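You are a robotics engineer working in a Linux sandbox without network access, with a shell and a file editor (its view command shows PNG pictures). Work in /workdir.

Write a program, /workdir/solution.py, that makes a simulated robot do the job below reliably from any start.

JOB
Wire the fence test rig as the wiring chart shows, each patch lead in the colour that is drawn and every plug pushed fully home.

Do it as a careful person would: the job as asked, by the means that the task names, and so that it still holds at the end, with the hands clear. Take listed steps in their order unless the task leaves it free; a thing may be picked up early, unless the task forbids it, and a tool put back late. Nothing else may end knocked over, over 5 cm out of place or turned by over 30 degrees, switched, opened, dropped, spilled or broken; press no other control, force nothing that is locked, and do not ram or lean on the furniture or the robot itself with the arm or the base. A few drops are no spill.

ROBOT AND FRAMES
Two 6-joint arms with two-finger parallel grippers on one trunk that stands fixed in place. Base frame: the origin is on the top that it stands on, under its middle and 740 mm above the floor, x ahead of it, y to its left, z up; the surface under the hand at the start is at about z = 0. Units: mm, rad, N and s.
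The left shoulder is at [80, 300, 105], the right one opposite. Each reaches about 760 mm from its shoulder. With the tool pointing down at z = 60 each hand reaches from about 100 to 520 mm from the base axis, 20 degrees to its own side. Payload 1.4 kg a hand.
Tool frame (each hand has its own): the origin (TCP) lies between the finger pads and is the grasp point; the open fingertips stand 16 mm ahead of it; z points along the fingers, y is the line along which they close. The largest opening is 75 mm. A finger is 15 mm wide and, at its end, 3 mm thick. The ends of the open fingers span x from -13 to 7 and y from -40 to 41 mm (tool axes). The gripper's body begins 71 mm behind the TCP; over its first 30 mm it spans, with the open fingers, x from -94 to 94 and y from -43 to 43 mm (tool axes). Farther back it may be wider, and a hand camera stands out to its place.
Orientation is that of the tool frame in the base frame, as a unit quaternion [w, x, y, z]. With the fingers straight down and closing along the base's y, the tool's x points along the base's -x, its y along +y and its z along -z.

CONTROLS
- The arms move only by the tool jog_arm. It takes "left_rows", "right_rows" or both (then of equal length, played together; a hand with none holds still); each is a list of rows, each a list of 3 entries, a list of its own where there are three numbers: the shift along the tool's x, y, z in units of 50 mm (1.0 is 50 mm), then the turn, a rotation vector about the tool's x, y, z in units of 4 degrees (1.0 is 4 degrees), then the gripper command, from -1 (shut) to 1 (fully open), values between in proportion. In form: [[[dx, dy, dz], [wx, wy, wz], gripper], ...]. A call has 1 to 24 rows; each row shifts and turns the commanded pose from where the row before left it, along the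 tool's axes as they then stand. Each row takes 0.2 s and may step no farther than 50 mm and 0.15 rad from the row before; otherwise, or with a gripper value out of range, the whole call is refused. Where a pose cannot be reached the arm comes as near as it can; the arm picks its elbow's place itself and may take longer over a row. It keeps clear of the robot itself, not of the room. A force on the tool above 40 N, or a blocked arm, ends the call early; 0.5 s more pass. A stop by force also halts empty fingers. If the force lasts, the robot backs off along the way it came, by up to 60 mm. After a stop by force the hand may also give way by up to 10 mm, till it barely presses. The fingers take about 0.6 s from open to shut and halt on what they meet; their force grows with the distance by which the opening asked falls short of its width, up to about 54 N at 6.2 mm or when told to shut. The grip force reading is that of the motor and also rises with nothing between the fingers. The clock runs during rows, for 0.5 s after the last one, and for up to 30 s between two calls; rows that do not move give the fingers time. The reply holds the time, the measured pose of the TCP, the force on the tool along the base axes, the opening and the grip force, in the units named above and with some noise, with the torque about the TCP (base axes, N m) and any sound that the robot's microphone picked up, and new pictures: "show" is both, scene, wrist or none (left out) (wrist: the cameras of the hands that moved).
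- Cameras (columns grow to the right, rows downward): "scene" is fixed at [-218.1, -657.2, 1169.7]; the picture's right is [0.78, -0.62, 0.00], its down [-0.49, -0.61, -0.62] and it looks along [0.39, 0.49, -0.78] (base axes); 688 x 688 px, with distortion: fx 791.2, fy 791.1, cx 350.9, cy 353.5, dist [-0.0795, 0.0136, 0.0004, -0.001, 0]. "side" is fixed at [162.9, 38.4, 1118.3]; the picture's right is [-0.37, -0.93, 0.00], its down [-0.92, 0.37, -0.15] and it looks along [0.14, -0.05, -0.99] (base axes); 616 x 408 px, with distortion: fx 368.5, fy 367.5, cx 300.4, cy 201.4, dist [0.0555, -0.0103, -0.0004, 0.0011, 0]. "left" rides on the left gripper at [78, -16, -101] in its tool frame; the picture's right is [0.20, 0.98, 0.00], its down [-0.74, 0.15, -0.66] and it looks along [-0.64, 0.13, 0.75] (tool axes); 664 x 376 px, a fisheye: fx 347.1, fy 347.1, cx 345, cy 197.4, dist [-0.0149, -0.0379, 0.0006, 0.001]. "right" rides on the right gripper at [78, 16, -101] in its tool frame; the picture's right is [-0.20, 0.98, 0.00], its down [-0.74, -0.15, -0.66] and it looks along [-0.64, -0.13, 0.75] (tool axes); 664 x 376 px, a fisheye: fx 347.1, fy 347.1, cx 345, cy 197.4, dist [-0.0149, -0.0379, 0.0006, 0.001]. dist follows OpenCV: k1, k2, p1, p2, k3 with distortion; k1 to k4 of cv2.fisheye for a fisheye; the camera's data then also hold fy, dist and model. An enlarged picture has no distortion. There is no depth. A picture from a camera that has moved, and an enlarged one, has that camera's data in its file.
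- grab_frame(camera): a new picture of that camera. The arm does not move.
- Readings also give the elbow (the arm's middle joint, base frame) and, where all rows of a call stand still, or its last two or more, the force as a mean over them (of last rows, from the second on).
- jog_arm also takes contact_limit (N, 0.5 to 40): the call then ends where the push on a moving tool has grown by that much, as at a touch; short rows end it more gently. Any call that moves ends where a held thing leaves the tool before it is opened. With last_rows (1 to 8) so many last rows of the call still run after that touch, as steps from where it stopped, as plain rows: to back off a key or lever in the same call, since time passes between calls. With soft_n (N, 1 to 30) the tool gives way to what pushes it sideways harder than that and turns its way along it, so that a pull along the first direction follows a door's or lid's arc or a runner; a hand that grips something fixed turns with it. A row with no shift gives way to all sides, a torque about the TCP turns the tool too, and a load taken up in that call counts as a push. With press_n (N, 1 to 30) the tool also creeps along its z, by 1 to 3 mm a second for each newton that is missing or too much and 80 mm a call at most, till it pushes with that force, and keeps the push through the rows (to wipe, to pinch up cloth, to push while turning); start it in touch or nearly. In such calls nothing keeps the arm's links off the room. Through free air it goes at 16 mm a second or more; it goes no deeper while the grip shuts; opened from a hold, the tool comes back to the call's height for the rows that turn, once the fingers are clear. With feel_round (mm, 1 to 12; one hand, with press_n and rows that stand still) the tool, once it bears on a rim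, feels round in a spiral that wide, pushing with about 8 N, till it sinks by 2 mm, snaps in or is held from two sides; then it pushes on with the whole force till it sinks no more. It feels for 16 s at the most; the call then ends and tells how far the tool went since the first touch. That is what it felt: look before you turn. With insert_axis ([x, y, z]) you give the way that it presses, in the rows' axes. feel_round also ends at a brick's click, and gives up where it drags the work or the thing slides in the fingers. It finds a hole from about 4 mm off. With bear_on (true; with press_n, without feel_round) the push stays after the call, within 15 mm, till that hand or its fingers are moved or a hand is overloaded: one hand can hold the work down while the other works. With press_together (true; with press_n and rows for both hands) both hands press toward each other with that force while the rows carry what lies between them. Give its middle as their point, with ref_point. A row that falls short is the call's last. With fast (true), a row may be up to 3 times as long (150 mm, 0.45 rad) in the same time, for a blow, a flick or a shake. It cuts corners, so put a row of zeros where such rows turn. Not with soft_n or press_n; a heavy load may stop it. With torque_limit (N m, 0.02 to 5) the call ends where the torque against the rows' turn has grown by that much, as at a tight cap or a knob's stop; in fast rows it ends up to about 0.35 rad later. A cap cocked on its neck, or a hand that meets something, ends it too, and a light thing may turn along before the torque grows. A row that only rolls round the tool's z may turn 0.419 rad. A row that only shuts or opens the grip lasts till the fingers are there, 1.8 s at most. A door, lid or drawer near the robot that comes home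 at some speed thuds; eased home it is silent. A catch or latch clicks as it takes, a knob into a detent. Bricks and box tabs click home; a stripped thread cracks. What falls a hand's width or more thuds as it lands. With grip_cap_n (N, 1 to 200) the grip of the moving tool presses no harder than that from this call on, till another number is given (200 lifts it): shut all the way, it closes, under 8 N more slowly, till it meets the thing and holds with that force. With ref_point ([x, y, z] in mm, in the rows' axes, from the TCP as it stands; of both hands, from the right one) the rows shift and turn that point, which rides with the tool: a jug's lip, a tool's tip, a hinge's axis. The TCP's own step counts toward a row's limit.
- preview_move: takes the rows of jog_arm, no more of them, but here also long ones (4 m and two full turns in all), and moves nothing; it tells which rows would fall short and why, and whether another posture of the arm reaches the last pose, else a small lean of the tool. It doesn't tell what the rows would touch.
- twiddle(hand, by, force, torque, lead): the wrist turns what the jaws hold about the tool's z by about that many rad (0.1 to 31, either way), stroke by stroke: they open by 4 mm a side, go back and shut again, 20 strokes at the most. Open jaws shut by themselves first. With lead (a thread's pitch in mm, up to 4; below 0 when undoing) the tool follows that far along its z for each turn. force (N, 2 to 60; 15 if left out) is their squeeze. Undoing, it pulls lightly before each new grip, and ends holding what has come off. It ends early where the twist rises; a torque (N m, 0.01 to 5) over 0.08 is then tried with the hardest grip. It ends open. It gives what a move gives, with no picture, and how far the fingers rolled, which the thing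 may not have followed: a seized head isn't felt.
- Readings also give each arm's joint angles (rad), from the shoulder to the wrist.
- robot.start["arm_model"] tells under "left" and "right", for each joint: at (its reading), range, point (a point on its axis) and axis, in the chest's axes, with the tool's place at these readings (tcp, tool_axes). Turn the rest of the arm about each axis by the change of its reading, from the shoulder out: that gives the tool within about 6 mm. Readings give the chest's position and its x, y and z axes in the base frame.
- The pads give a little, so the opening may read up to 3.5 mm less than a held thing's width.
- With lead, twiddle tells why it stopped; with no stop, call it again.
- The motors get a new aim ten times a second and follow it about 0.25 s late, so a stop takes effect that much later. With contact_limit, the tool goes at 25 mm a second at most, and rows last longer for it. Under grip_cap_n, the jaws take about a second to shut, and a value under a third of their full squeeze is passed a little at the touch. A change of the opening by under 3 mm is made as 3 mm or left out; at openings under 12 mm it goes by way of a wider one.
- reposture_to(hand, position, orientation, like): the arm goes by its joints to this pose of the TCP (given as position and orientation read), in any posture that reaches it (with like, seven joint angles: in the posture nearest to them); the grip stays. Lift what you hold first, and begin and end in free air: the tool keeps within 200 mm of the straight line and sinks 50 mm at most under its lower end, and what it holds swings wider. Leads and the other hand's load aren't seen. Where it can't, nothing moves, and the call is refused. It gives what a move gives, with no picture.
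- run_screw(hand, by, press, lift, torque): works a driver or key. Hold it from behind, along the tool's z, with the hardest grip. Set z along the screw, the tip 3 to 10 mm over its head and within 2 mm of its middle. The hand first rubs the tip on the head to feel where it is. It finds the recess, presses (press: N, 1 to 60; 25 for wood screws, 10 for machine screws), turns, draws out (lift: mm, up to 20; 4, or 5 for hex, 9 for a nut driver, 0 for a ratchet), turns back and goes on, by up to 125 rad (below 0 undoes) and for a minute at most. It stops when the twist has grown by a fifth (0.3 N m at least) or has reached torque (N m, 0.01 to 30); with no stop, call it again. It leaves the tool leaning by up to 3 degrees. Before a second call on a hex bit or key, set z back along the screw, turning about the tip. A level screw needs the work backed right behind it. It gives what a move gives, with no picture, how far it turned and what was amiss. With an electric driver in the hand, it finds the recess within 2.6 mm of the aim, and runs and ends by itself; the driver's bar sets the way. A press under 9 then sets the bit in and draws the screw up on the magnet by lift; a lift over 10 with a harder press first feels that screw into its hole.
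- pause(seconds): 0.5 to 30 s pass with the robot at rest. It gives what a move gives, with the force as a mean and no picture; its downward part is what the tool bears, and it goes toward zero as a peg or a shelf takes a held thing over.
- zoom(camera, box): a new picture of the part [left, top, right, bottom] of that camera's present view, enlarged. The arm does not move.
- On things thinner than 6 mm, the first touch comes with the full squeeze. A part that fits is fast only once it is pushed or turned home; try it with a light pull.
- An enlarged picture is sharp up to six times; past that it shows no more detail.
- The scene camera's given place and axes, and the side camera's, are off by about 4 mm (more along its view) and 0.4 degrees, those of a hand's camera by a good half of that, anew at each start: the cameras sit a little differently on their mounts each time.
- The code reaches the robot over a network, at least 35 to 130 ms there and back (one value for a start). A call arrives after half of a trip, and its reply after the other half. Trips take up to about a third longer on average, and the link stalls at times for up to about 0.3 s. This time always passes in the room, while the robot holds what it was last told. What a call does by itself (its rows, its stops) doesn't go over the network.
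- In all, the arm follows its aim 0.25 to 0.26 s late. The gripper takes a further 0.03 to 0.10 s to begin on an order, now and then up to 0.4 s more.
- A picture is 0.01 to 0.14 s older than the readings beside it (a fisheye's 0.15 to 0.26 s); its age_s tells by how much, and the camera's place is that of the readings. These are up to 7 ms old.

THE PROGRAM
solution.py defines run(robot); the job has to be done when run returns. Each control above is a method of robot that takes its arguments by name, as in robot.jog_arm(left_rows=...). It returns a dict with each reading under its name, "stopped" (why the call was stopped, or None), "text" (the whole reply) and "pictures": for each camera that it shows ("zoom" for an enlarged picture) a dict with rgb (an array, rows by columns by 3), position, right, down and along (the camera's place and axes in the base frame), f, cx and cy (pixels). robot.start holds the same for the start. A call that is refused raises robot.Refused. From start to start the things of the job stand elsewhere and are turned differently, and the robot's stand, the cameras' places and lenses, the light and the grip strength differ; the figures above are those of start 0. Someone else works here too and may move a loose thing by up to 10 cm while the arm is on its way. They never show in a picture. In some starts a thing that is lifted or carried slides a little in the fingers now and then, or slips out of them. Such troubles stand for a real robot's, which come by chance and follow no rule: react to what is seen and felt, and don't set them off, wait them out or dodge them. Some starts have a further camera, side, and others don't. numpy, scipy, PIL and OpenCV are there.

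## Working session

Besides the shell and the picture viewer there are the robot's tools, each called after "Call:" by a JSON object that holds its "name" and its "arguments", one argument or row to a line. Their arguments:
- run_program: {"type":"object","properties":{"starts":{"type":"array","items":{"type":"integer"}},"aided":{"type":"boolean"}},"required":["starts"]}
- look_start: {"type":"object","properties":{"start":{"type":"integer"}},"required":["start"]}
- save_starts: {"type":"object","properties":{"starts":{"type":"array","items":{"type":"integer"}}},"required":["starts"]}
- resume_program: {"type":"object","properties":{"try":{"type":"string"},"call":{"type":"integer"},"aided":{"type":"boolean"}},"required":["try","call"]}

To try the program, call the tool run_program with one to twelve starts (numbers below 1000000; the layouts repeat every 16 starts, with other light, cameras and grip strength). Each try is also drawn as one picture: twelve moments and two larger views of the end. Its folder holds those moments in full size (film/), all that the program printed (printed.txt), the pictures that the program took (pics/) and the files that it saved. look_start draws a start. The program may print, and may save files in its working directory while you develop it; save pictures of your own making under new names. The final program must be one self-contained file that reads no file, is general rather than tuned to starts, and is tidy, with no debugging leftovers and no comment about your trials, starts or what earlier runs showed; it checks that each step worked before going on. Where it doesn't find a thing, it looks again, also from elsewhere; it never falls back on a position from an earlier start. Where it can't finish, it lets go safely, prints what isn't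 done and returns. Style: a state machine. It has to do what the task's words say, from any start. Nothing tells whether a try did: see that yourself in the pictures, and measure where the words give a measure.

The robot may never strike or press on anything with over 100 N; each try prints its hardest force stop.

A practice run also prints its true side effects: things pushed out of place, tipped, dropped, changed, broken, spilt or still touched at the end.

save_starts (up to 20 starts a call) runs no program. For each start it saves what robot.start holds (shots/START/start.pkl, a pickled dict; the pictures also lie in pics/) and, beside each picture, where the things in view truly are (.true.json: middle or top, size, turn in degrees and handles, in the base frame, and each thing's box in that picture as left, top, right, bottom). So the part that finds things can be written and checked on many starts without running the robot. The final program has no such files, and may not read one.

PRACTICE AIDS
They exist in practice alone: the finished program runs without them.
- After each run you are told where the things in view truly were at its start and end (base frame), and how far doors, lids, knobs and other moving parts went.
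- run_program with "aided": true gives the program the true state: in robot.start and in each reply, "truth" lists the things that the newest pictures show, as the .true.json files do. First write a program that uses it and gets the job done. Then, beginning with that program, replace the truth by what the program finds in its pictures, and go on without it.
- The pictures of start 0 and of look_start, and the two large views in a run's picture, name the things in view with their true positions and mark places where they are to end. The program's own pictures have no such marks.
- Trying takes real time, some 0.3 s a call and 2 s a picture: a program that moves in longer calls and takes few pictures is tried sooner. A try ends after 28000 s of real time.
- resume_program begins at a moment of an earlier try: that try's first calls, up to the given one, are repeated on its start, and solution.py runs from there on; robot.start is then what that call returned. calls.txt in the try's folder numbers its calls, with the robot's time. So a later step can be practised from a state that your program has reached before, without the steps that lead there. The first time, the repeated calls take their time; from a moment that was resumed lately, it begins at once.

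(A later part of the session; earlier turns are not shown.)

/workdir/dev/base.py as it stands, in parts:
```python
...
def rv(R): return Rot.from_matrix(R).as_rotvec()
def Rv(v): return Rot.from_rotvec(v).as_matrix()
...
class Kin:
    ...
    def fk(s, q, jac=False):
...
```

View /workdir/v/a.png

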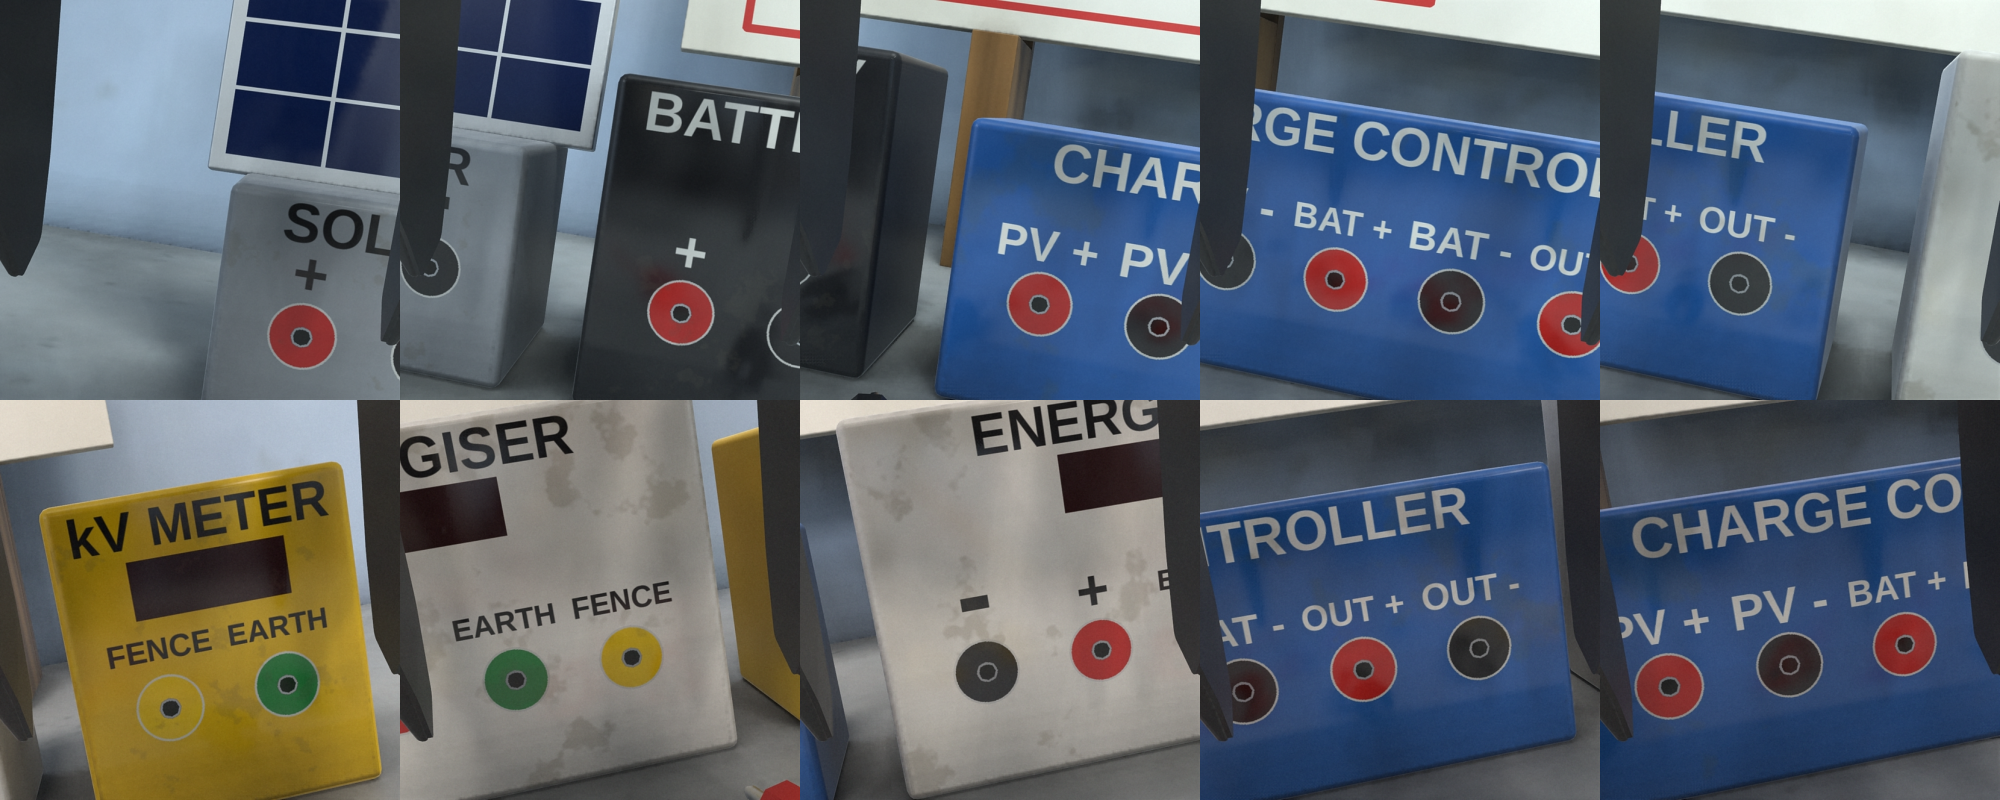

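View /workdir/v/b.png

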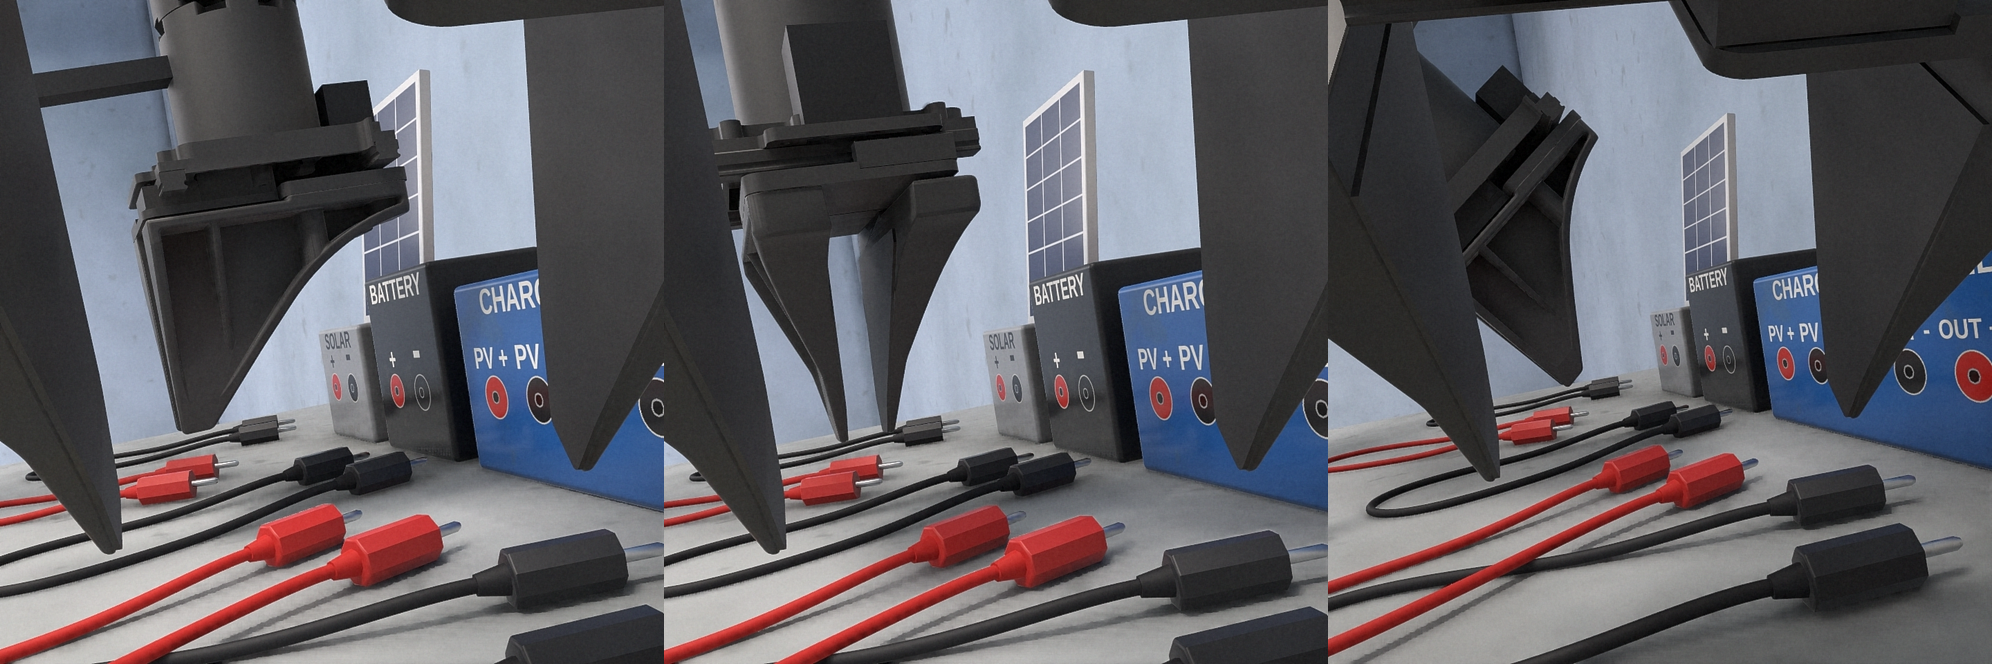

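```bash
cd /workdir; cat > dev/sfm.py <<'EOF'
import sys; sys.path.insert(0,'dev')
from base import *
from scipy.optimize import least_squares
L=pickle.load(open('runs/003_start0/log.pkl','rb'))
V=[];last=None
for t,r in L:
    if 'left_position' in r: last=r
    if t.startswith('cal_') or t.startswith('face_'):
        h=t.split('_')[1]; V.append(dict(h=h,t=t,c=r['pictures']['zoom'],truth=r.get('truth'),rd=last))
print(len(V)); print(V[1]['truth'] if V[1]['truth'] is None else str(V[1]['truth'])[:1500])
ims=[cv2.resize(v['c']['rgb'][::-1,::-1,::-1],(332,332),interpolation=cv2.INTER_AREA) for v in V if v['t'].startswith('cal')]
cv2.imwrite('v/a.png',np.vstack([np.hstack(ims[i:i+5]) for i in (5,10,20,25)]))
EOF
python3 dev/sfm.py
```

```text
40
[{'name': 'red patch lead', 'centre': [206.0, 272.0, 3.0], 'corners': [[159.0, 318.0, 2.0], [139.0, 280.0, 2.0], [273.0, 216.0, 7.0], [293.0, 262.0, 7.0]], 'top_z': 7.0}, {'name': 'red plug', 'centre': [314.0, 252.0, 7.0], 'size': [15.0, 15.0, 50.0], 'yaw': -114.0, 'tilt': 90, 'foot_top_z': [0.0, 15.0]}, {'name': 'red plug', 'centre': [294.0, 207.0, 7.0], 'size': [15.0, 15.0, 50.0], 'yaw': -114.0, 'tilt': 90, 'foot_top_z': [-1.0, 15.0]}, {'name': 'black patch lead', 'centre': [282.0, 417.0, 3.0], 'corners': [[229.0, 454.0, 2.0], [215.0, 414.0, 2.0], [358.0, 372.0, 7.0], [371.0, 421.0, 7.0]], 'top_z': 7.0}, {'name': 'black plug', 'centre': [393.0, 415.0, 7.0], 'size': [15.0, 15.0, 50.0], 'yaw': -104.0, 'tilt': 90, 'foot_top_z': [0.0, 15.0]}, {'name': 'black plug', 'centre': [380.0, 366.0, 7.0], 'size': [15.0, 15.0, 50.0], 'yaw': -104.0, 'tilt': 90, 'foot_top_z': [-1.0, 15.0]}, {'name': 'red patch lead', 'centre': [230.0, -12.0, 5.0], 'corners': [[301.0, 39.0, 7.0], [163.0, -19.0, 3.0], [177.0, -55.0, 6.0], [317.0, -2.0, 8.0]], 'top_z':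 8.0}, {'name': 'red plug', 'centre': [322.0, 47.0, 7.0], 'size': [15.0, 15.0, 50.0], 'yaw': -68.0, 'tilt': 90, 'foot_top_z': [-1.0, 15.0]}, {'name': 'red plug', 'centre': [339.0, 4.0, 7.0], 'size': [15.0, 15.0, 50.0], 'yaw': -73.0, 'tilt': 90, 'foot_top_z': [-1.0, 16.0]}, {'name': 'black patch lead', 'centre': [270.0, 125.0, 3.0], 'corners': [[347.0, 168.0, 7.0], [205.0, 134.0, 2.0], [211.0, 92.0, 2.0], [358.0, 119.0, 7.0]], 'top_z': 7.0}, {'nam
```

View /workdir/v/a.png

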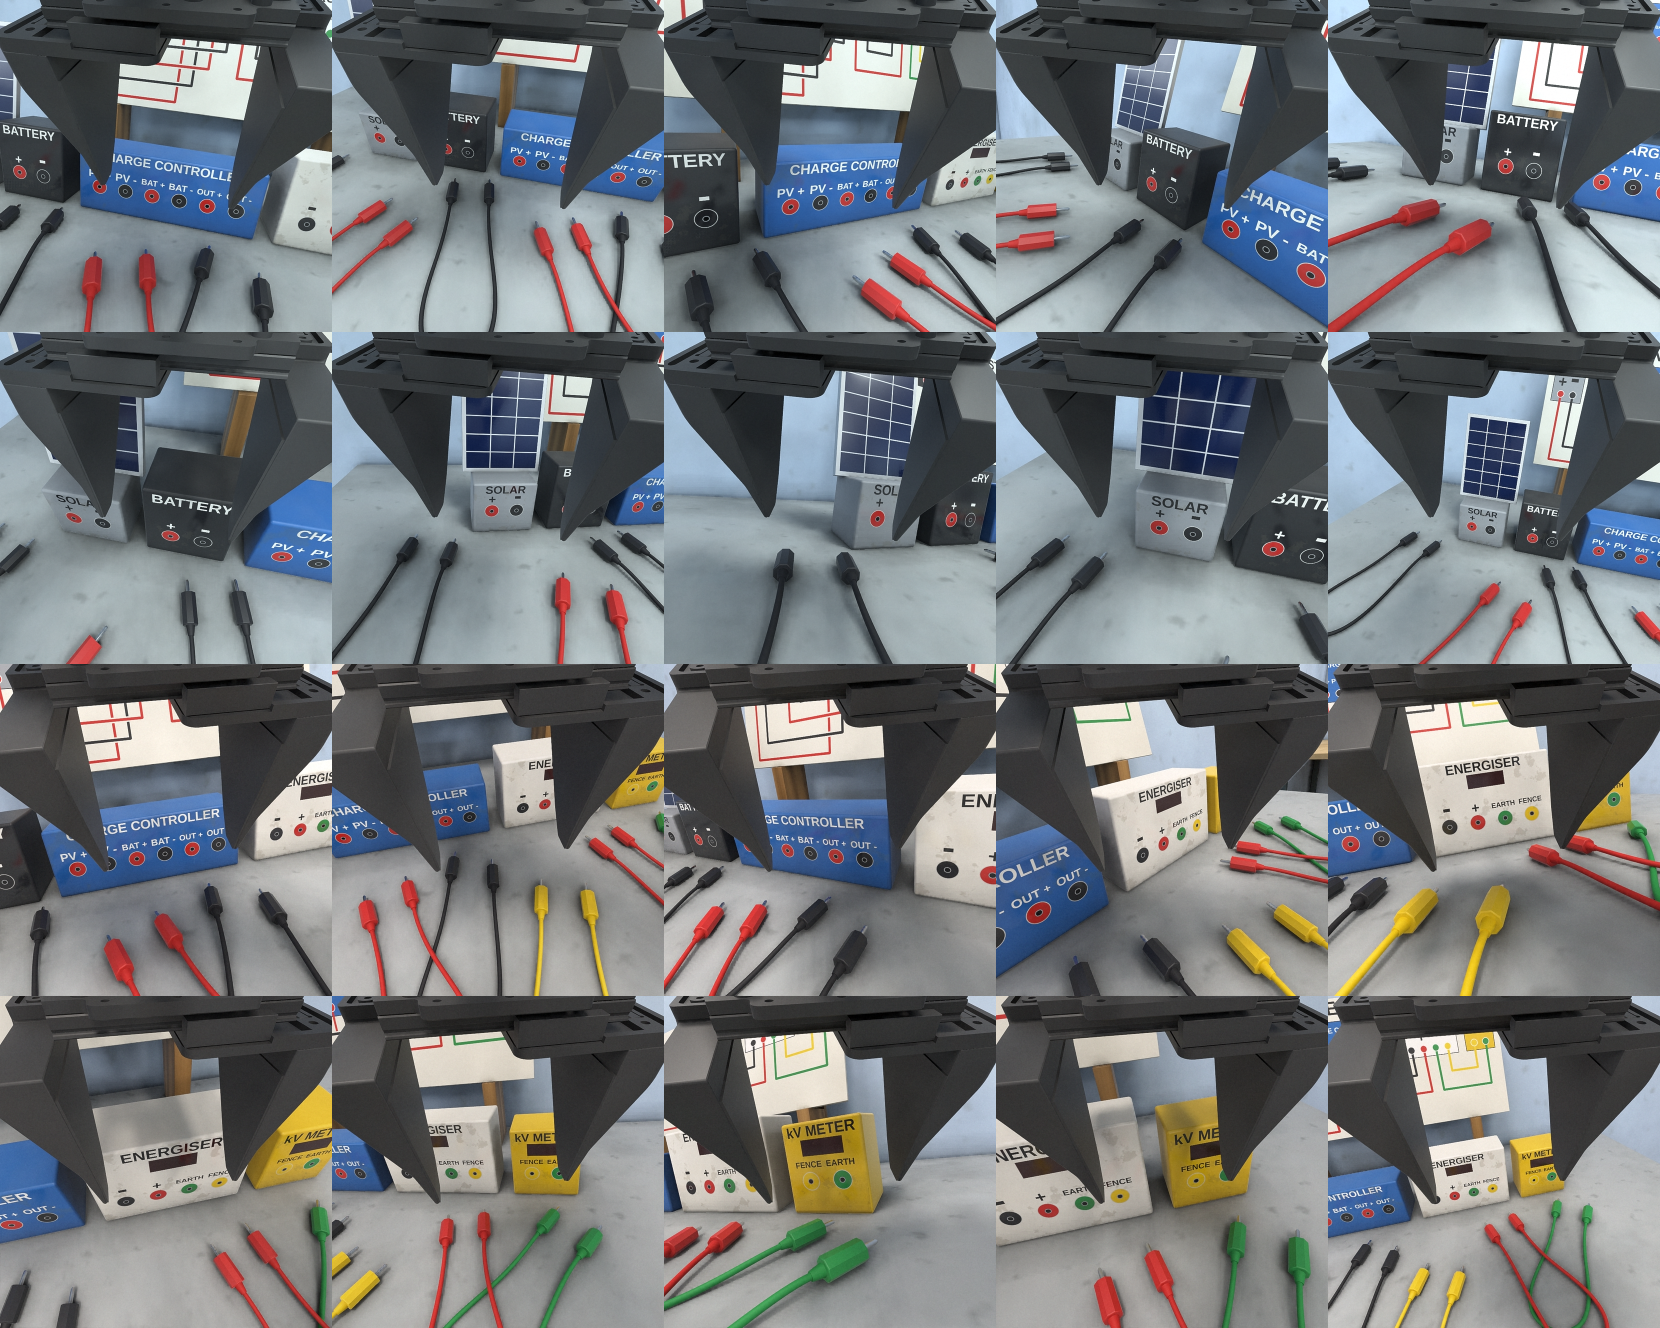

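```bash
cd /workdir; cat > dev/sfm.py <<'EOF'
import sys; sys.path.insert(0,'dev')
from base import *
from scipy.optimize import least_squares
from scipy.sparse import lil_matrix
L=pickle.load(open('runs/003_start0/log.pkl','rb'))
V=[];last=None
for t,r in L:
    if 'left_position' in r: last=r
    if t.startswith('cal_') or t.startswith('face_'):
        h=t.split('_')[1]; V.append(dict(h=h,t=t,c=r['pictures']['zoom'],rd=last))
mask={}
for t in set(v['t'] for v in V if v['t'].startswith('cal')):
    st=np.array([cv2.GaussianBlur(v['c']['rgb'],(0,0),1).max(2) for v in V if v['t']==t])
    m=(st.max(0)>135).astype(np.uint8); m=cv2.erode(cv2.morphologyEx(m,cv2.MORPH_OPEN,np.ones((9,9))),np.ones((13,13)))
    mask[t[4:]]=(m,[v['c'] for v in V if v['t']==t][0]); cv2.imwrite(f'v/m_{t}.png',m*255)
sift=cv2.SIFT_create(contrastThreshold=0.02, enable_precise_upscale=True)
for v in V:
    c=v['c']; m,c0=mask[v['h']]; s=c['f']/c0['f']
    m=cv2.warpAffine(m,np.array([[s,0,c['cx']-s*c0['cx']],[0,s,c['cy']-s*c0['cy']]]),(664,664))
    k,d=sift.detectAndCompute(cv2.cvtColor(c['rgb'],cv2.COLOR_RGB2GRAY),m*255)
    v['uv']=(np.array([p.pt for p in k])-[c['cx'],c['cy']])/c['f']; v['d']=d
    v['R']=Rot.from_matrix(np.stack([c['right'],c['down'],c['along']],1)).as_matrix(); v['p']=np.array(c['position'])
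bf=cv2.BFMatcher(); par={}
def find(a):
    while par.setdefault(a,a)!=a: a=par[a]
    return a
def tri(obs,poses):
    A=np.zeros((3,3));b=np.zeros(3)
    for i,uv in obs:
        p,R=poses[i]; d=R@np.r_[uv,1]; d/=np.linalg.norm(d); M=np.eye(3)-np.outer(d,d); A+=M; b+=M@p
    return np.linalg.solve(A+1e-9*np.eye(3),b)
for i,a in enumerate(V):
    for j,b in enumerate(V[:i]):
        if np.linalg.norm(a['p']-b['p'])>300: continue
        ms=[m[0] for m in bf.knnMatch(a['d'],b['d'],k=2) if m[0].distance<0.65*m[1].distance]
        ok=[]
        for m in ms:
            ra=a['R']@np.r_[a['uv'][m.queryIdx],1]; rb=b['R']@np.r_[b['uv'][m.trainIdx],1]
            if ra[0]<=0.1 or rb[0]<=0.1: continue
            Pa=a['p']+ra*(450-a['p'][0])/ra[0]; Pb=b['p']+rb*(450-b['p'][0])/rb[0]
            if np.linalg.norm(Pa-Pb)<45 and -15<Pa[2]<110: ok.append(m)
        if len(ok)<10: continue
        H,inl=cv2.findHomography(a['uv'][[m.queryIdx for m in ok]],b['uv'][[m.trainIdx for m in ok]],cv2.RANSAC,0.008)
        if H is None or inl.sum()<8: continue
        for m,k in zip(ok,inl.ravel()):
            if k: par[find((i,m.queryIdx))]=find((j,m.trainIdx))
tr={}
for k in list(par): tr.setdefault(find(k),[]).append(k)
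tr=[[(i,V[i]['uv'][k]) for i,k in t] for t in tr.values() if len(set(i for i,k in t))==len(t) and len(t)>=3]
print(len(tr),[sum(1 for t in tr for i,_ in t if i==j) for j in range(len(V))])
pickle.dump((V,tr),open('dev/sfm.pkl','wb'))
EOF
time python3 dev/sfm.py
```

```text
661 [0, 0, 38, 34, 37, 75, 87, 101, 31, 112, 180, 95, 147, 105, 88, 26, 20, 0, 34, 107, 84, 107, 58, 99, 48, 83, 68, 110, 102, 131, 185, 84, 116, 97, 123, 23, 87, 68, 42, 108]
real	0m14.826s
user	0m12.903s
sys	0m1.373s
```

```bash
cd /workdir; cat > dev/sfm2.py <<'EOF'
import sys; sys.path.insert(0,'dev')
from base import *
from scipy.optimize import least_squares
from scipy.sparse import lil_matrix
V,tr=pickle.load(open('dev/sfm.pkl','rb'))
def discs(rgb):
    f=cv2.GaussianBlur(rgb.astype(np.float32),(0,0),0.7); R,G,B=f[...,0],f[...,1],f[...,2]; S=f.sum(2)+30
    out=[]
    for name,m in (('red',(R-G)/S>0.2),('green',(G-R)/S>0.10)):
        if name=='green': m&=G>B*1.1
        cs,hi=cv2.findContours(m.astype(np.uint8),cv2.RETR_CCOMP,cv2.CHAIN_APPROX_NONE)
        for i,c in enumerate(cs):
            if hi[0][i][3]>=0 or hi[0][i][2]<0 or len(c)<25: continue
            e=cv2.fitEllipse(c); a=cv2.contourArea(c)
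            if abs(a/(np.pi*e[1][0]*e[1][1]/4)-1)>0.03: continue
            if a/cv2.contourArea(cv2.convexHull(c))<0.93: continue
            h=cs[hi[0][i][2]][:,0].mean(0)
            if np.linalg.norm(h-e[0])>0.08*e[1][1]: continue
            out.append((name,np.array(e[0]),e[1]))
    return out
S={}
for i,v in enumerate(V):
    c=v['c']
    for n,uv,ax in discs(c['rgb']):
        x=(uv-[c['cx'],c['cy']])/c['f']; d=v['R']@np.r_[x,1]; P=v['p']+d*(445-v['p'][0])/d[0]
        print(i,v['t'],n,P,np.array(ax))
EOF
python3 dev/sfm2.py | sort -k3,3 -k6,6n | cut -c1-70 | awk '{printf "%s | ", $0; if (NR%2==0) print ""}' | head -60
```

```text
35 cal_right green [ 445.   -413.4    10.28] [11.15 32.78] | 31 cal_right green [ 445.   -399.03   34.44] [11.96 24.17] | 
34 cal_right green [ 445.   -397.34   38.76] [22.54 26.39] | 23 cal_right green [ 445.   -395.44   31.68] [33.34 38.87] | 
39 cal_right green [ 445.   -394.95   28.61] [13.9  17.76] | 21 cal_right green [ 445.   -385.03   25.18] [39.09 41.21] | 
20 face_right green [ 445.   -384.92   25.36] [ 97.31 102.22] | 37 cal_right green [ 445.   -371.08   19.79] [32.04 36.04] | 
12 cal_left green [ 445.   -257.65   13.96] [ 9.74 20.4 ] | 30 cal_right green [ 445.   -249.76   34.86] [18.14 26.44] | 
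33 cal_right green [ 445.   -248.61   31.34] [14.48 24.89] | 35 cal_right green [ 445.   -244.38    1.61] [15.24 31.27] | 
39 cal_right green [ 445.   -240.73   23.94] [15.15 18.36] | 34 cal_right green [ 445.   -238.01   35.7 ] [26.23 27.05] | 
23 cal_right green [ 445.   -230.84   27.33] [39.44 40.67] | 22 face_right green [ 445.   -230.7    27.45] [ 98.12 101.83] | 
36 cal_right green [ 445.   -226.52   11.45] [18.27 23.86] | 38 cal_right green [ 445.   -226.01    9.35] [25.8  37.29] | 
21 cal_right green [ 445.   -222.07   20.59] [42.88 49.13] | 37 cal_right green [ 445.   -209.8    13.79] [19.74 27.42] | 
12 cal_left red [ 445.   -220.92   14.34] [10.24 19.35] | 27 cal_right red [ 445.   -214.85   34.63] [32.73 39.04] | 
30 cal_right red [ 445.   -212.62   34.45] [19.41 26.56] | 33 cal_right red [ 445.   -211.2    30.25] [17.16 26.95] | 
31 cal_right red [ 445.   -207.78   29.71] [16.13 22.73] | 39 cal_right red [ 445.   -204.96   22.67] [15.24 18.63] | 
35 cal_right red [ 445.   -204.42   -0.63] [15.82 31.43] | 25 cal_right red [ 445.   -201.87   31.  ] [37.57 40.01] | 
24 face_right red [ 445.   -201.83   31.04] [93.61 99.28] | 34 cal_right red [ 445.   -201.29   34.81] [27.22 27.59] | 
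9 cal_left red [ 445.   -199.29   27.03] [41.16 45.95] | 38 cal_right red [ 445.   -187.26    7.59] [25.29 39.68] | 
37 cal_right red [ 445.   -172.36   12.31] [17.7  26.33] | 35 cal_right red [445.   -30.11  -9.73] [15.09 40.33] | 
15 cal_left red [445.    74.44  -9.27] [15.92 36.95] | 15 cal_left red [445.   209.46  -8.91] [16.05 31.24] | 
15 cal_left red [445.   342.67  -8.49] [13.19 30.53] | 36 cal_right red [445.   -29.44   3.62] [13.2  22.83] | 
19 cal_left red [445.    11.85   6.73] [15.34 21.92] | 19 cal_left red [445.    84.82   7.57] [15.25 20.21] | 
18 cal_left red [445.   189.63   7.83] [25.79 39.45] | 18 cal_left red [445.   315.57   8.59] [24.84 33.25] | 
19 cal_left red [445.   205.     8.91] [15.57 18.66] | 19 cal_left red [445.   323.14  10.22] [14.52 17.7 ] | 
16 cal_left red [445.    65.19  10.82] [14.07 22.5 ] | 16 cal_left red [445.   308.89  11.11] [20.25 24.52] | 
11 cal_left red [445.   -50.64  11.82] [17.45 26.7 ] | 11 cal_left red [445.    97.12  13.38] [17.29 22.22] | 
12 cal_left red [445.    14.05  15.64] [20.49 28.03] | 11 cal_left red [445.   339.76  15.94] [13.28 22.7 ] | 
12 cal_left red [445.    89.2   16.18] [25.84 32.47] | 13 cal_left red [445.    24.13  16.57] [36.96 58.41] | 
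13 cal_left red [445.   100.15  17.5 ] [27.51 38.23] | 39 cal_right red [445.   -50.12  17.9 ] [14.94 21.19] | 
13 cal_left red [445.   225.22  18.98] [15.93 25.77] | 1 cal_left red [445.   311.02  20.93] [40.2 42.4] | 
0 face_left red [445.   311.16  21.05] [100.41 105.91] | 10 cal_left red [445.   -42.06  21.41] [24.51 28.42] | 
10 cal_left red [445.    31.45  21.97] [23.37 26.77] | 3 cal_left red [445.   202.99  22.15] [39.36 40.88] | 
2 face_left red [445.   203.07  22.19] [ 98.53 102.14] | 31 cal_right red [445.    94.94  22.26] [17.47 29.31] | 
17 cal_left red [445.   296.07  22.3 ] [25.14 31.15] | 14 cal_left red [445.    87.56  22.62] [28.06 30.17] | 
17 cal_left red [445.   174.68  22.68] [17.84 26.49] | 5 cal_left red [445.    17.24  22.92] [40.58 45.18] | 
3 cal_left red [445.   326.24  23.03] [33.95 37.77] | 5 cal_left red [445.    93.03  23.58] [38.68 40.  ] | 
32 cal_right red [445.   215.17  23.61] [ 9.99 20.14] | 10 cal_left red [445.   227.83  23.63] [19.14 25.69] | 
4 face_left red [445.    93.13  23.69] [ 96.67 100.2 ] | 14 cal_left red [445.   207.85  23.85] [26.77 27.08] | 
5 cal_left red [445.   218.61  24.81] [33.39 37.64] | 32 cal_right red [445.    27.15  25.45] [17.68 25.83] | 
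33 cal_right red [445.   -48.51  25.62] [34.22 50.61] | 31 cal_right red [445.   -50.55  25.73] [17.99 24.03] | 
7 cal_left red [445.    28.4   25.99] [38.07 39.89] | 6 face_left red [445.    28.54  26.1 ] [94.69 99.78] | 
32 cal_right red [445.   -45.37  26.21] [22.34 29.44] | 7 cal_left red [445.   104.69  26.6 ] [34.08 38.1 ] | 
25 cal_right red [445.   -38.74  27.95] [41.47 47.76] | 9 cal_left red [445.    40.86  28.82] [32.54 37.43] | 
34 cal_right red [445.   -44.64  31.68] [28.17 32.19] | 27 cal_right red [445.    28.    31.99] [40.91 45.32] | 
30 cal_right red [445.    94.07  32.09] [25.28 30.69] | 30 cal_right red [445.    20.63  32.6 ] [24.66 28.47] | 
27 cal_right red [445.   -47.83  32.75] [39.54 41.13] | 26 face_right red [445.   -47.73  32.9 ] [ 98.55 102.22] | 
30 cal_right red [445.   -52.96  33.16] [23.46 27.35] | 29 cal_right red [445.   92.8  35.1] [40.19 42.28] | 
28 face_right red [445.    92.93  35.24] [100.37 105.34] | 29 cal_right red [445.    15.97  35.43] [37.8  40.37] | 
28 face_right red [445.    16.02  35.55] [ 94.08 100.61] | 29 cal_right red [445.   -61.52  35.73] [34.02 39.19] | 
```

```bash
cd /workdir; python3 - <<'EOF'
s=open('dev/sfm2.py').read()
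s=s[:s.index('S={}')]+'''
nom={'red':[335,225,98,35,-28,-198],'green':[-230,-375]}
def tri(obs,poses):
    A=np.zeros((3,3));b=np.zeros(3)
    for i,uv in obs:
        p,R=poses[i]; d=R@np.r_[uv,1]; d/=np.linalg.norm(d); M=np.eye(3)-np.outer(d,d); A+=M; b+=M@p
    return np.linalg.solve(A+1e-9*np.eye(3),b)
poses=[(v['p'].copy(),v['R'].copy()) for v in V]
def ba(tr,poses,X,wts,fs):
    I=np.array([i for t in tr for i,_ in t]); Jx=np.array([j for j,t in enumerate(tr) for _ in t]); U=np.array([u for t in tr for _,u in t]); W=wts[Jx]
    n=len(V); R0=np.array([v['R'] for v in V]); p0=np.array([v['p'] for v in V])
    x0=np.r_[np.concatenate([np.r_[poses[i][0]-p0[i],rv(poses[i][1]@R0[i].T)] for i in range(n)]),X.ravel()]
    def f(x):
        d=x[:6*n].reshape(n,6); R=Rot.from_rotvec(d[:,3:]).as_matrix()@R0; P=x[6*n:].reshape(-1,3)
        q=np.einsum('nji,nj->ni',R[I],P[Jx]-(p0+d[:,:3])[I]); e=(q[:,:2]/q[:,2:]-U)*(500*W[:,None])
        return np.r_[e.ravel(),(d*[.03,.03,.03,3,3,3]).ravel(),(P[:,0]-480)*0.002]
    A=lil_matrix((2*len(I)+6*n+len(X),len(x0)),dtype=int)
    for k in range(len(I)):
        A[2*k:2*k+2,6*I[k]:6*I[k]+6]=1; A[2*k:2*k+2,6*n+3*Jx[k]:6*n+3*Jx[k]+3]=1
    for k in range(6*n): A[2*len(I)+k,k]=1
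    for k in range(len(X)): A[2*len(I)+6*n+k,6*n+3*k]=1
    from scipy.optimize._numdiff import approx_derivative, group_columns
    from scipy.sparse.linalg import spsolve
    from scipy.sparse import diags
    g=group_columns(A); x=x0
    for it in range(25):
        r=f(x); Jm=approx_derivative(f,x,method='2-point',sparsity=(A,g)).tocsr()
        w=np.ones(len(r)); sc=max(fs,20*0.7**it); w[:2*len(I)]=np.repeat(1/(1+(np.hypot(*r[:2*len(I)].reshape(-1,2).T)/sc)**2),2)
        H=(Jm.T@diags(w)@Jm); x=x-spsolve((H+diags(H.diagonal()*1e-7+1e-6)).tocsc(),Jm.T@(w*r))
    r=f(x); e=np.hypot(*r[:2*len(I)].reshape(-1,2).T); print('med',np.median(e),np.percentile(e,90))
    d=x[:6*n].reshape(n,6)
    return [(p0[i]+d[i,:3],Rv(d[i,3:])@R0[i]) for i in range(n)],x[6*n:].reshape(-1,3),np.array([e[Jx==j].max() for j in range(len(X))])
S={}
for i,v in enumerate(V):
    c=v['c']
    for n,uv,ax in discs(c['rgb']):
        x=(uv-[c['cx'],c['cy']])/c['f']; d=v['R']@np.r_[x,1]; P=v['p']+d*(8.2*c['f']*2/ax[1]*np.sqrt(1+x@x)**0.5)
        P=v['p']+d*(478-v['p'][0])/d[0]
        k=np.argmin(np.abs(np.array(nom[n])-P[1])); S.setdefault((n,k),[]).append((i,x))
def onpl(t):
    i,uv=t[0]; d=V[i]['R']@np.r_[uv,1]; return V[i]['p']+d*(478-V[i]['p'][0])/d[0]
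T=list(S.values())+tr; X=np.array([onpl(t) for t in T]); w=np.r_[np.full(len(S),2.),np.ones(len(tr))]
poses,X,e=ba(T,poses,X,w,0.7)
for k,x,ee in zip(S,X,e): print(k,x,ee,len(S[k]))
pickle.dump((V,poses,X,e,list(S)),open('dev/sfm2.pkl','wb'))
for v,(p,R) in zip(V,poses):
    h=v['h']; pt=np.array(v['rd'][h+'_position']); dR=R@v['R'].T
    if v['t'].startswith('cal'): print(h,pt,'dcam',p-v['p'],'dtcp',p+dR@(pt-v['p'])-pt,'rot',np.degrees(rv(dR)))
'''
open('dev/sfm2.py','w').write(s)
EOF
time python3 dev/sfm2.py
```

```text
med 0.15403087469781296 0.4575342672471612
('red', np.int64(0)) [436.63 329.33  32.7 ] 0.17860990440559601 8
('red', np.int64(1)) [436.49 214.79  32.59] 0.5425691894554839 11
('red', np.int64(2)) [436.36  98.14  32.44] 0.6959860288535266 13
('red', np.int64(3)) [436.24  27.34  32.41] 342.01844267280717 15
('red', np.int64(5)) [ 435.77 -196.13   32.29] 0.5433328497994094 13
('red', np.int64(4)) [436.09 -43.32  32.33] 203.39901263591705 14
('green', np.int64(1)) [ 435.5  -382.08   32.16] 209.72712103869972 9
('green', np.int64(0)) [ 435.68 -231.43   32.33] 0.32538318014721557 11
left [371.9 336.7  64.2] dcam [0.41 3.59 1.64] dtcp [-0.23 12.63  6.29] rot [ 1.28 -1.92  3.89]
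left [367.  222.1  60.7] dcam [ 3.62 13.06  0.02] dtcp [ 4.49 12.16  3.8 ] rot [-0.44 -1.77 -0.32]
left [368.4  98.7  61.8] dcam [ 3.27  7.61 -0.87] dtcp [4.09 6.49 2.55] rot [-0.59 -1.63 -0.39]
left [370.4  -0.2  61.4] dcam [ 3.38  3.76 -1.81] dtcp [4.07 2.63 0.96] rot [-0.56 -1.33 -0.4 ]
left [ 369.5 -100.5   64.5] dcam [ 3.33 -0.68 -3.47] dtcp [ 3.95 -1.76 -1.01] rot [-0.48 -1.17 -0.4 ]
left [301.5  -2.9 118.3] dcam [-1.84  1.66  0.04] dtcp [-0.76  0.07  2.38] rot [-0.63 -1.2  -0.52]
left [262.2  97.9 148.6] dcam [-2.06  5.47  2.3 ] dtcp [0.27 3.99 4.74] rot [-0.69 -1.56 -0.28]
left [331.4 100.2 110.6] dcam [2.05 8.13 1.43] dtcp [2.79 6.75 4.75] rot [-0.56 -1.49 -0.49]
left [329.1 101.5 109.7] dcam [2.   4.65 1.79] dtcp [3.17 4.1  3.07] rot [-0.6  -1.36 -0.03]
left [282.1 199.4  51.1] dcam [-0.89 10.68 -3.29] dtcp [0.15 9.29 1.2 ] rot [-0.64 -2.13 -0.51]
left [379.  200.2 141.6] dcam [ 3.91 10.77  2.51] dtcp [7.45 9.83 5.27] rot [-0.37 -2.03 -0.22]
left [281.1 331.6 130.2] dcam [ 0.36 20.05  0.98] dtcp [ 2.79 19.22  5.28] rot [-0.15 -2.23 -0.34]
left [343.  401.4  63.3] dcam [  5.7  -86.57  -0.24] dtcp [  5.53 -88.83   3.38] rot [-0.06 -1.75 -1.1 ]
left [358.5 300.8 110.1] dcam [ 2.77 17.71  1.75] dtcp [ 5.54 17.11  5.51] rot [-0.33 -2.12 -0.09]
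left [200.1 250.6 196.9] dcam [-5.6  12.92  3.61] dtcp [-3.59 11.82  7.43] rot [-0.68 -1.99 -0.22]
right [ 371.1 -348.5   62.9] dcam [ 5.55 -7.77 -1.6 ] dtcp [ 6.51 -4.15  1.05] rot [ 2.06 -1.46  1.25]
right [ 365.8 -249.8   56.4] dcam [ 5.14 -5.62  0.52] dtcp [ 5.46 -2.39  0.27] rot [ 1.88 -0.1   1.07]
right [ 368.1 -159.9   59. ] dcam [ 4.98 -2.94 -0.56] dtcp [ 5.1  -0.12 -1.51] rot [1.42 0.27 0.99]
right [368.4 -51.3  59.5] dcam [ 6.36  0.39 -1.54] dtcp [ 6.17  2.47 -3.5 ] rot [0.9  0.79 0.75]
right [368.4  59.4  62.2] dcam [ 8.02  4.63 -2.83] dtcp [ 7.54  5.98 -5.67] rot [0.46 1.25 0.52]
right [301.7   0.6 117.2] dcam [4.04 4.79 0.55] dtcp [ 2.99  5.65 -2.34] rot [0.63 1.31 0.16]
right [262.5 -97.  147.2] dcam [1.48 3.13 3.83] dtcp [0.27 5.24 2.12] rot [ 1.49  0.79 -0.07]
right [329.4 -99.2 108.8] dcam [ 2.34 -0.06  1.01] dtcp [1.   2.61 1.16] rot [1.21 0.55 0.9 ]
right [ 327.9 -102.5  109.5] dcam [6.97 1.7  2.71] dtcp [ 5.43  2.37 -1.1 ] rot [ 1.5   1.12 -0.41]
right [ 280.3 -197.9   50.7] dcam [ 0.92 -2.49 -2.88] dtcp [ 1.17  0.8  -3.61] rot [1.36 0.17 1.22]
right [ 376.6 -198.9  140.6] dcam [ 7.9  -2.87  4.71] dtcp [8.05 0.98 4.25] rot [ 2.52 -0.15 -0.39]
right [ 282.7 -331.3  130.1] dcam [ 1.99 -7.29 -0.82] dtcp [ 3.43 -3.71  2.76] rot [ 2.56 -1.36  0.34]
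right [ 341.9 -400.7   59.6] dcam [ 5.41 -9.17 -3.18] dtcp [ 5.89 -7.3   3.14] rot [ 2.36 -2.11  0.44]
right [ 358.3 -300.9  108.7] dcam [ 5.3  -7.76  1.47] dtcp [ 6.59 -4.02  2.55] rot [ 2.7  -0.96  0.1 ]
right [ 201.  -250.   198.6] dcam [-2.29 -1.86  4.14] dtcp [-2.22  1.19  3.56] rot [2.14 0.03 0.42]
real	0m14.588s
user	0m8.704s
sys	0m0.770s
```

```bash
cd /workdir; sed -i "s/478/432/g; s/(P\[:,0\]-480)\*0.002/(P[:,0]-432)*0.00002/; s/nom={.*/nom={'red':[315,205,93,26,-42,-190],'green':[-224,-367]}/" dev/sfm2.py; python3 dev/sfm2.py
```

```text
med 0.15378883913333213 0.4555269075400976
('red', np.int64(0)) [425.2  312.89  33.11] 0.1571752888290704 9
('red', np.int64(1)) [424.73 202.56  33.23] 0.5047260426091608 11
('red', np.int64(2)) [424.35  90.21  33.27] 0.7108171685117799 14
('red', np.int64(3)) [424.05  21.98  33.35] 1.4312207159977972 13
('red', np.int64(5)) [ 423.05 -193.44   33.63] 0.5051902280542094 13
('red', np.int64(4)) [423.73 -46.13  33.41] 0.900475981846625 14
('green', np.int64(0)) [ 422.9  -227.46   33.71] 0.40984264376906865 12
('green', np.int64(1)) [ 422.31 -372.7    33.83] 0.32107808235129087 8
left [371.9 336.7  64.2] dcam [0.35 0.2  1.03] dtcp [0.8  0.69 3.6 ] rot [ 0.02 -1.17  0.22]
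left [367.  222.1  60.7] dcam [-0.37  1.32  1.1 ] dtcp [ 0.21 -0.02  3.15] rot [-0.55 -1.   -0.5 ]
left [368.4  98.7  61.8] dcam [-1.1   0.57  0.43] dtcp [-0.58 -0.96  2.12] rot [-0.69 -0.85 -0.55]
left [370.4  -0.2  61.4] dcam [-1.43  0.41 -0.43] dtcp [-1.02 -1.11  0.7 ] rot [-0.67 -0.6  -0.56]
left [ 369.5 -100.5   64.5] dcam [-1.69 -0.28 -1.94] dtcp [-1.36 -1.75 -1.13] rot [-0.59 -0.44 -0.55]
left [301.5  -2.9 118.3] dcam [-3.2  -1.16 -0.54] dtcp [-2.66 -3.17  0.22] rot [-0.74 -0.46 -0.68]
left [262.2  97.9 148.6] dcam [-1.6  -0.88 -0.84] dtcp [-0.3  -2.82  0.3 ] rot [-0.81 -0.81 -0.45]
left [331.4 100.2 110.6] dcam [-0.45 -1.29  0.08] dtcp [-0.47 -3.09  2.11] rot [-0.68 -0.74 -0.66]
left [329.1 101.5 109.7] dcam [-1.53  0.08  0.55] dtcp [-0.76 -0.81  0.51] rot [-0.71 -0.61 -0.19]
left [282.1 199.4  51.1] dcam [-1.84  0.05 -0.73] dtcp [-1.05 -1.72  2.14] rot [-0.74 -1.4  -0.66]
left [379.  200.2 141.6] dcam [-0.34  0.07 -2.92] dtcp [ 1.97 -1.31 -1.27] rot [-0.49 -1.27 -0.38]
left [281.1 331.6 130.2] dcam [ 0.61  3.   -1.96] dtcp [2.25 1.75 1.14] rot [-0.27 -1.58 -0.49]
left [343.  401.4  63.3] dcam [-0.2   3.59  1.02] dtcp [0.07 3.08 3.18] rot [ 0.11 -1.1  -0.27]
left [358.5 300.8 110.1] dcam [-0.25  3.13 -1.3 ] dtcp [1.63 2.03 1.07] rot [-0.46 -1.38 -0.28]
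left [200.1 250.6 196.9] dcam [-1.4   0.68  0.15] dtcp [-0.05 -0.8   2.49] rot [-0.78 -1.27 -0.35]
right [ 371.1 -348.5   62.9] dcam [-0.17  0.68  0.47] dtcp [0.41 3.9  1.4 ] rot [ 1.96 -0.67  1.07]
right [ 365.8 -249.8   56.4] dcam [-0.18 -0.78  2.54] dtcp [-0.27  2.06  0.63] rot [1.78 0.67 0.91]
right [ 368.1 -159.9   59. ] dcam [-0.18 -1.44  1.21] dtcp [-0.46  1.   -1.38] rot [1.32 1.04 0.83]
right [368.4 -51.3  59.5] dcam [ 1.45 -2.11 -0.02] dtcp [ 0.84 -0.43 -3.59] rot [0.81 1.54 0.59]
right [368.4  59.4  62.2] dcam [ 3.4  -2.03 -1.53] dtcp [ 2.48 -1.09 -6.01] rot [0.36 2.02 0.35]
right [301.7   0.6 117.2] dcam [ 2.57  0.53 -0.12] dtcp [ 0.81  0.96 -4.52] rot [ 0.52  2.07 -0.01]
right [262.5 -97.  147.2] dcam [1.3  2.62 1.  ] dtcp [-1.1   4.31 -1.92] rot [ 1.38  1.55 -0.24]
right [329.4 -99.2 108.8] dcam [-1.1   1.87  0.41] dtcp [-2.91  4.17 -0.91] rot [1.11 1.3  0.74]
right [ 327.9 -102.5  109.5] dcam [ 3.17 -1.22  1.55] dtcp [ 0.74 -0.87 -3.27] rot [ 1.4   1.87 -0.57]
right [ 280.3 -197.9   50.7] dcam [-1.15  0.56  0.52] dtcp [-1.3   3.46 -1.85] rot [1.26 0.93 1.06]
right [ 376.6 -198.9  140.6] dcam [ 2.72  0.25 -0.05] dtcp [ 1.51  3.62 -1.53] rot [ 2.4   0.6  -0.58]
right [ 282.7 -331.3  130.1] dcam [ 0.26  2.34 -1.79] dtcp [0.9  5.46 0.29] rot [ 2.44 -0.61  0.15]
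right [ 341.9 -400.7   59.6] dcam [ 0.05  3.57 -0.59] dtcp [0.39 5.07 4.08] rot [ 2.25 -1.35  0.27]
right [ 358.3 -300.9  108.7] dcam [ 0.61 -0.83 -0.33] dtcp [ 0.85  2.48 -0.61] rot [ 2.6  -0.2  -0.08]
right [ 201.  -250.   198.6] dcam [0.46 3.58 1.76] dtcp [-0.3   6.22 -0.31] rot [2.04 0.79 0.26]
```

```bash
cd /workdir; cat > dev/fitj.py <<'EOF'
import sys; sys.path.insert(0,'dev')
from base import *
from scipy.optimize import least_squares
V,poses,X,e,S=pickle.load(open('dev/sfm2.pkl','rb'))
st=pickle.load(open('shots/0/start.pkl','rb'))
K={h:Kin(st,h) for h in('left','right')}
P=X[(e<0.7)&(np.abs(X[:,0]-423.7)<3)]
A=np.c_[np.ones(len(P)),P[:,1:]]; w=np.ones(len(P))
for it in range(10):
    co=np.linalg.lstsq(A*w[:,None],P[:,0]*w,rcond=None)[0]; r=P[:,0]-A@co; w=1/np.sqrt(1+(r/0.15)**2)
print('face plane',co[0],np.degrees(co[1:]),np.median(np.abs(r)),len(P))
D=[(v,p) for i,(v,p) in enumerate(zip(V,poses)) if v['t'].startswith('cal') and i not in(1,17)]
def gtorque(k,q):
    p,R,J,Pj=k.fk(q,True); A=J[3:].T
    masses=[(1,0.5*(Pj[1]+Pj[2]),1.2),(2,0.5*(Pj[2]+Pj[3]),1.0),(3,Pj[4],0.4),(5,Pj[5]+R[:,2]*30,0.9)]
    return np.array([sum(m*9.81*np.cross(c-Pj[j],[0,0,-1e-3])@A[j] for l,c,m in masses if l>=j) for j in range(6)])
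for v,_ in D:
    h=v['h']; v['q']=np.array(v['rd'][h+'_joint angles'])[Kin.J]; v['tau']=gtorque(K[h],v['q'])
def res(x,mode,show=False):
    G=Rv(np.radians(x[:3])); out=[]
    for v,(p,R) in D:
        h=v['h']; o=x[7:][24*(h=='right'):][:24]; k=K[h]
        p0,R0=k.fk(v['q']); q=v['q']+np.radians(o[:6])+(np.radians(o[12:18])*v['tau'] if mode>0 else 0)+(np.radians(o[18:24])*(v['q']-k.at) if mode>1 else 0); p1,R1=k.fk(q)
        pc=R0.T@(v['p']-p0)+o[6:9]; Rc=Rv(np.radians(o[9:12]))@R0.T@v['R']
        r=np.r_[p1+R1@pc-(G@(p-[400,0,30])*(1+x[6]/100)+[400,0,30]+x[3:6]),np.degrees(rv(R1@Rc@(G@R).T))]
        if show: print(h,r)
        out.append(r*[1,1,1,4,4,4])
    pr=np.r_[[.01]*7,([.15]*6+[.2]*3+[2]*3+[.3]*6+[.5]*6)*2]
    return np.r_[np.concatenate(out),x*pr]
for mode in (0,1,2):
    s=least_squares(res,np.zeros(55),args=(mode,)); x=s.x
    print('mode',mode,'rms',np.sqrt((s.fun[:len(D)*6].reshape(-1,6)**2).mean(0))/[1,1,1,4,4,4],'gauge',x[:7])
    for o in (x[7:31],x[31:]): print(o[:6],o[6:9],o[9:12],o[12:18],o[18:])
    if mode==0: res(x,mode,True)
EOF
python3 dev/fitj.py
```

```text
face plane 423.5964185204865 [0.26 0.49] 0.09959990607120517 552
mode 0 rms [0.51 0.54 0.6  0.11 0.18 0.11] gauge [ 0.13  0.8  -0.22  1.89 -1.32 -6.06 -0.34]
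[ 0.14  0.58  0.51 -1.62 -0.61 -0.4 ] [-1.77  1.13  0.46] [-0.02 -0.01 -0.02] [ 0. -0.  0.  0. -0.  0.] [-0.  0.  0.  0.  0.  0.]
[-1.36  0.61  0.83 -0.68 -2.8  -0.35] [-3.76  1.73  1.87] [-0.08  0.05 -0.05] [0. 0. 0. 0. 0. 0.] [0. 0. 0. 0. 0. 0.]
left [-0.32  0.25 -0.47  0.07 -0.16 -0.08]
left [-0.24 -0.22  0.01  0.1  -0.03  0.02]
left [-0.21 -0.83  0.37  0.06 -0.12  0.07]
left [-0.02 -1.06  1.17 -0.02 -0.17  0.1 ]
left [ 0.8  -0.39 -0.36  0.07 -0.15  0.25]
left [-0.4   0.09 -0.59 -0.02  0.03  0.07]
left [ 0.2   0.24 -0.74 -0.02 -0.28  0.12]
left [-1.27 -0.51 -0.29 -0.04 -0.04 -0.13]
left [0.53 0.64 0.93 0.17 0.44 0.11]
left [-0.12  1.46  1.08 -0.34  0.13  0.07]
left [ 0.05  0.03 -0.07 -0.2   0.11  0.03]
left [ 0.12 -0.26 -0.21 -0.13  0.05 -0.17]
left [ 0.88 -0.4  -0.63  0.11  0.2  -0.15]
right [-0.08 -0.75  0.41 -0.01  0.22 -0.05]
right [-0.21  0.32 -1.22 -0.11 -0.24  0.08]
right [ 0.26  0.29  0.02 -0.06  0.01  0.04]
right [-0.04  0.48  0.58  0.02 -0.03  0.05]
right [ 0.04  0.56  0.95  0.11 -0.23  0.05]
right [-0.37  0.26  0.08  0.07 -0.16  0.08]
right [ 0.6  -0.44 -0.04  0.04  0.15 -0.15]
right [ 0.97 -0.1  -0.66  0.13 -0.07 -0.11]
right [-1.22 -0.04 -0.24 -0.08 -0.1   0.14]
right [ 0.28 -0.18  0.46 -0.12  0.27 -0.24]
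right [-0.19 -0.64  0.54  0.06  0.12 -0.13]
right [ 0.1   0.19 -0.33  0.13  0.1  -0.04]
right [-0.52 -0.24 -0.72  0.03 -0.26 -0.02]
right [ 0.2   0.58  0.2  -0.02  0.16  0.08]
right [ 0.19  0.65 -0.23 -0.17  0.18  0.09]
mode 1 rms [0.42 0.49 0.45 0.07 0.13 0.11] gauge [ 0.13  0.69 -0.19  0.96 -0.98 -7.38 -0.48]
[ 0.25 -0.04  0.74 -1.78 -0.42 -0.26] [-1.52  1.    2.07] [ 0.03 -0.14 -0.02] [-0.    0.06  0.02  0.28  0.9   0.  ] [ 0.  0. -0.  0.  0.  0.]
[-1.24  0.1   0.88 -0.93 -2.75 -0.26] [-3.22  1.99  3.37] [-0.07 -0.04 -0.06] [ 0.    0.06  0.04  0.29  0.34 -0.  ] [0. 0. 0. 0. 0. 0.]
mode 2 rms [0.37 0.47 0.46 0.08 0.13 0.11] gauge [ 0.11  0.7  -0.18  0.76 -0.76 -7.47 -0.58]
[ 0.22  0.31  0.22 -1.91 -0.45 -0.27] [-1.81  0.92  2.21] [ 0.03 -0.18 -0.02] [-0.   -0.01  0.16  0.55  0.67 -0.  ] [ 0.03  0.48 -0.13  0.2  -0.15  0.07]
[-1.18  0.58  0.65 -0.94 -2.73 -0.25] [-3.28  2.29  3.53] [-0.07 -0.11 -0.06] [ 0.   -0.    0.1   0.32  0.63 -0.  ] [-0.09  0.33 -0.13 -0.04 -0.02  0.01]
```

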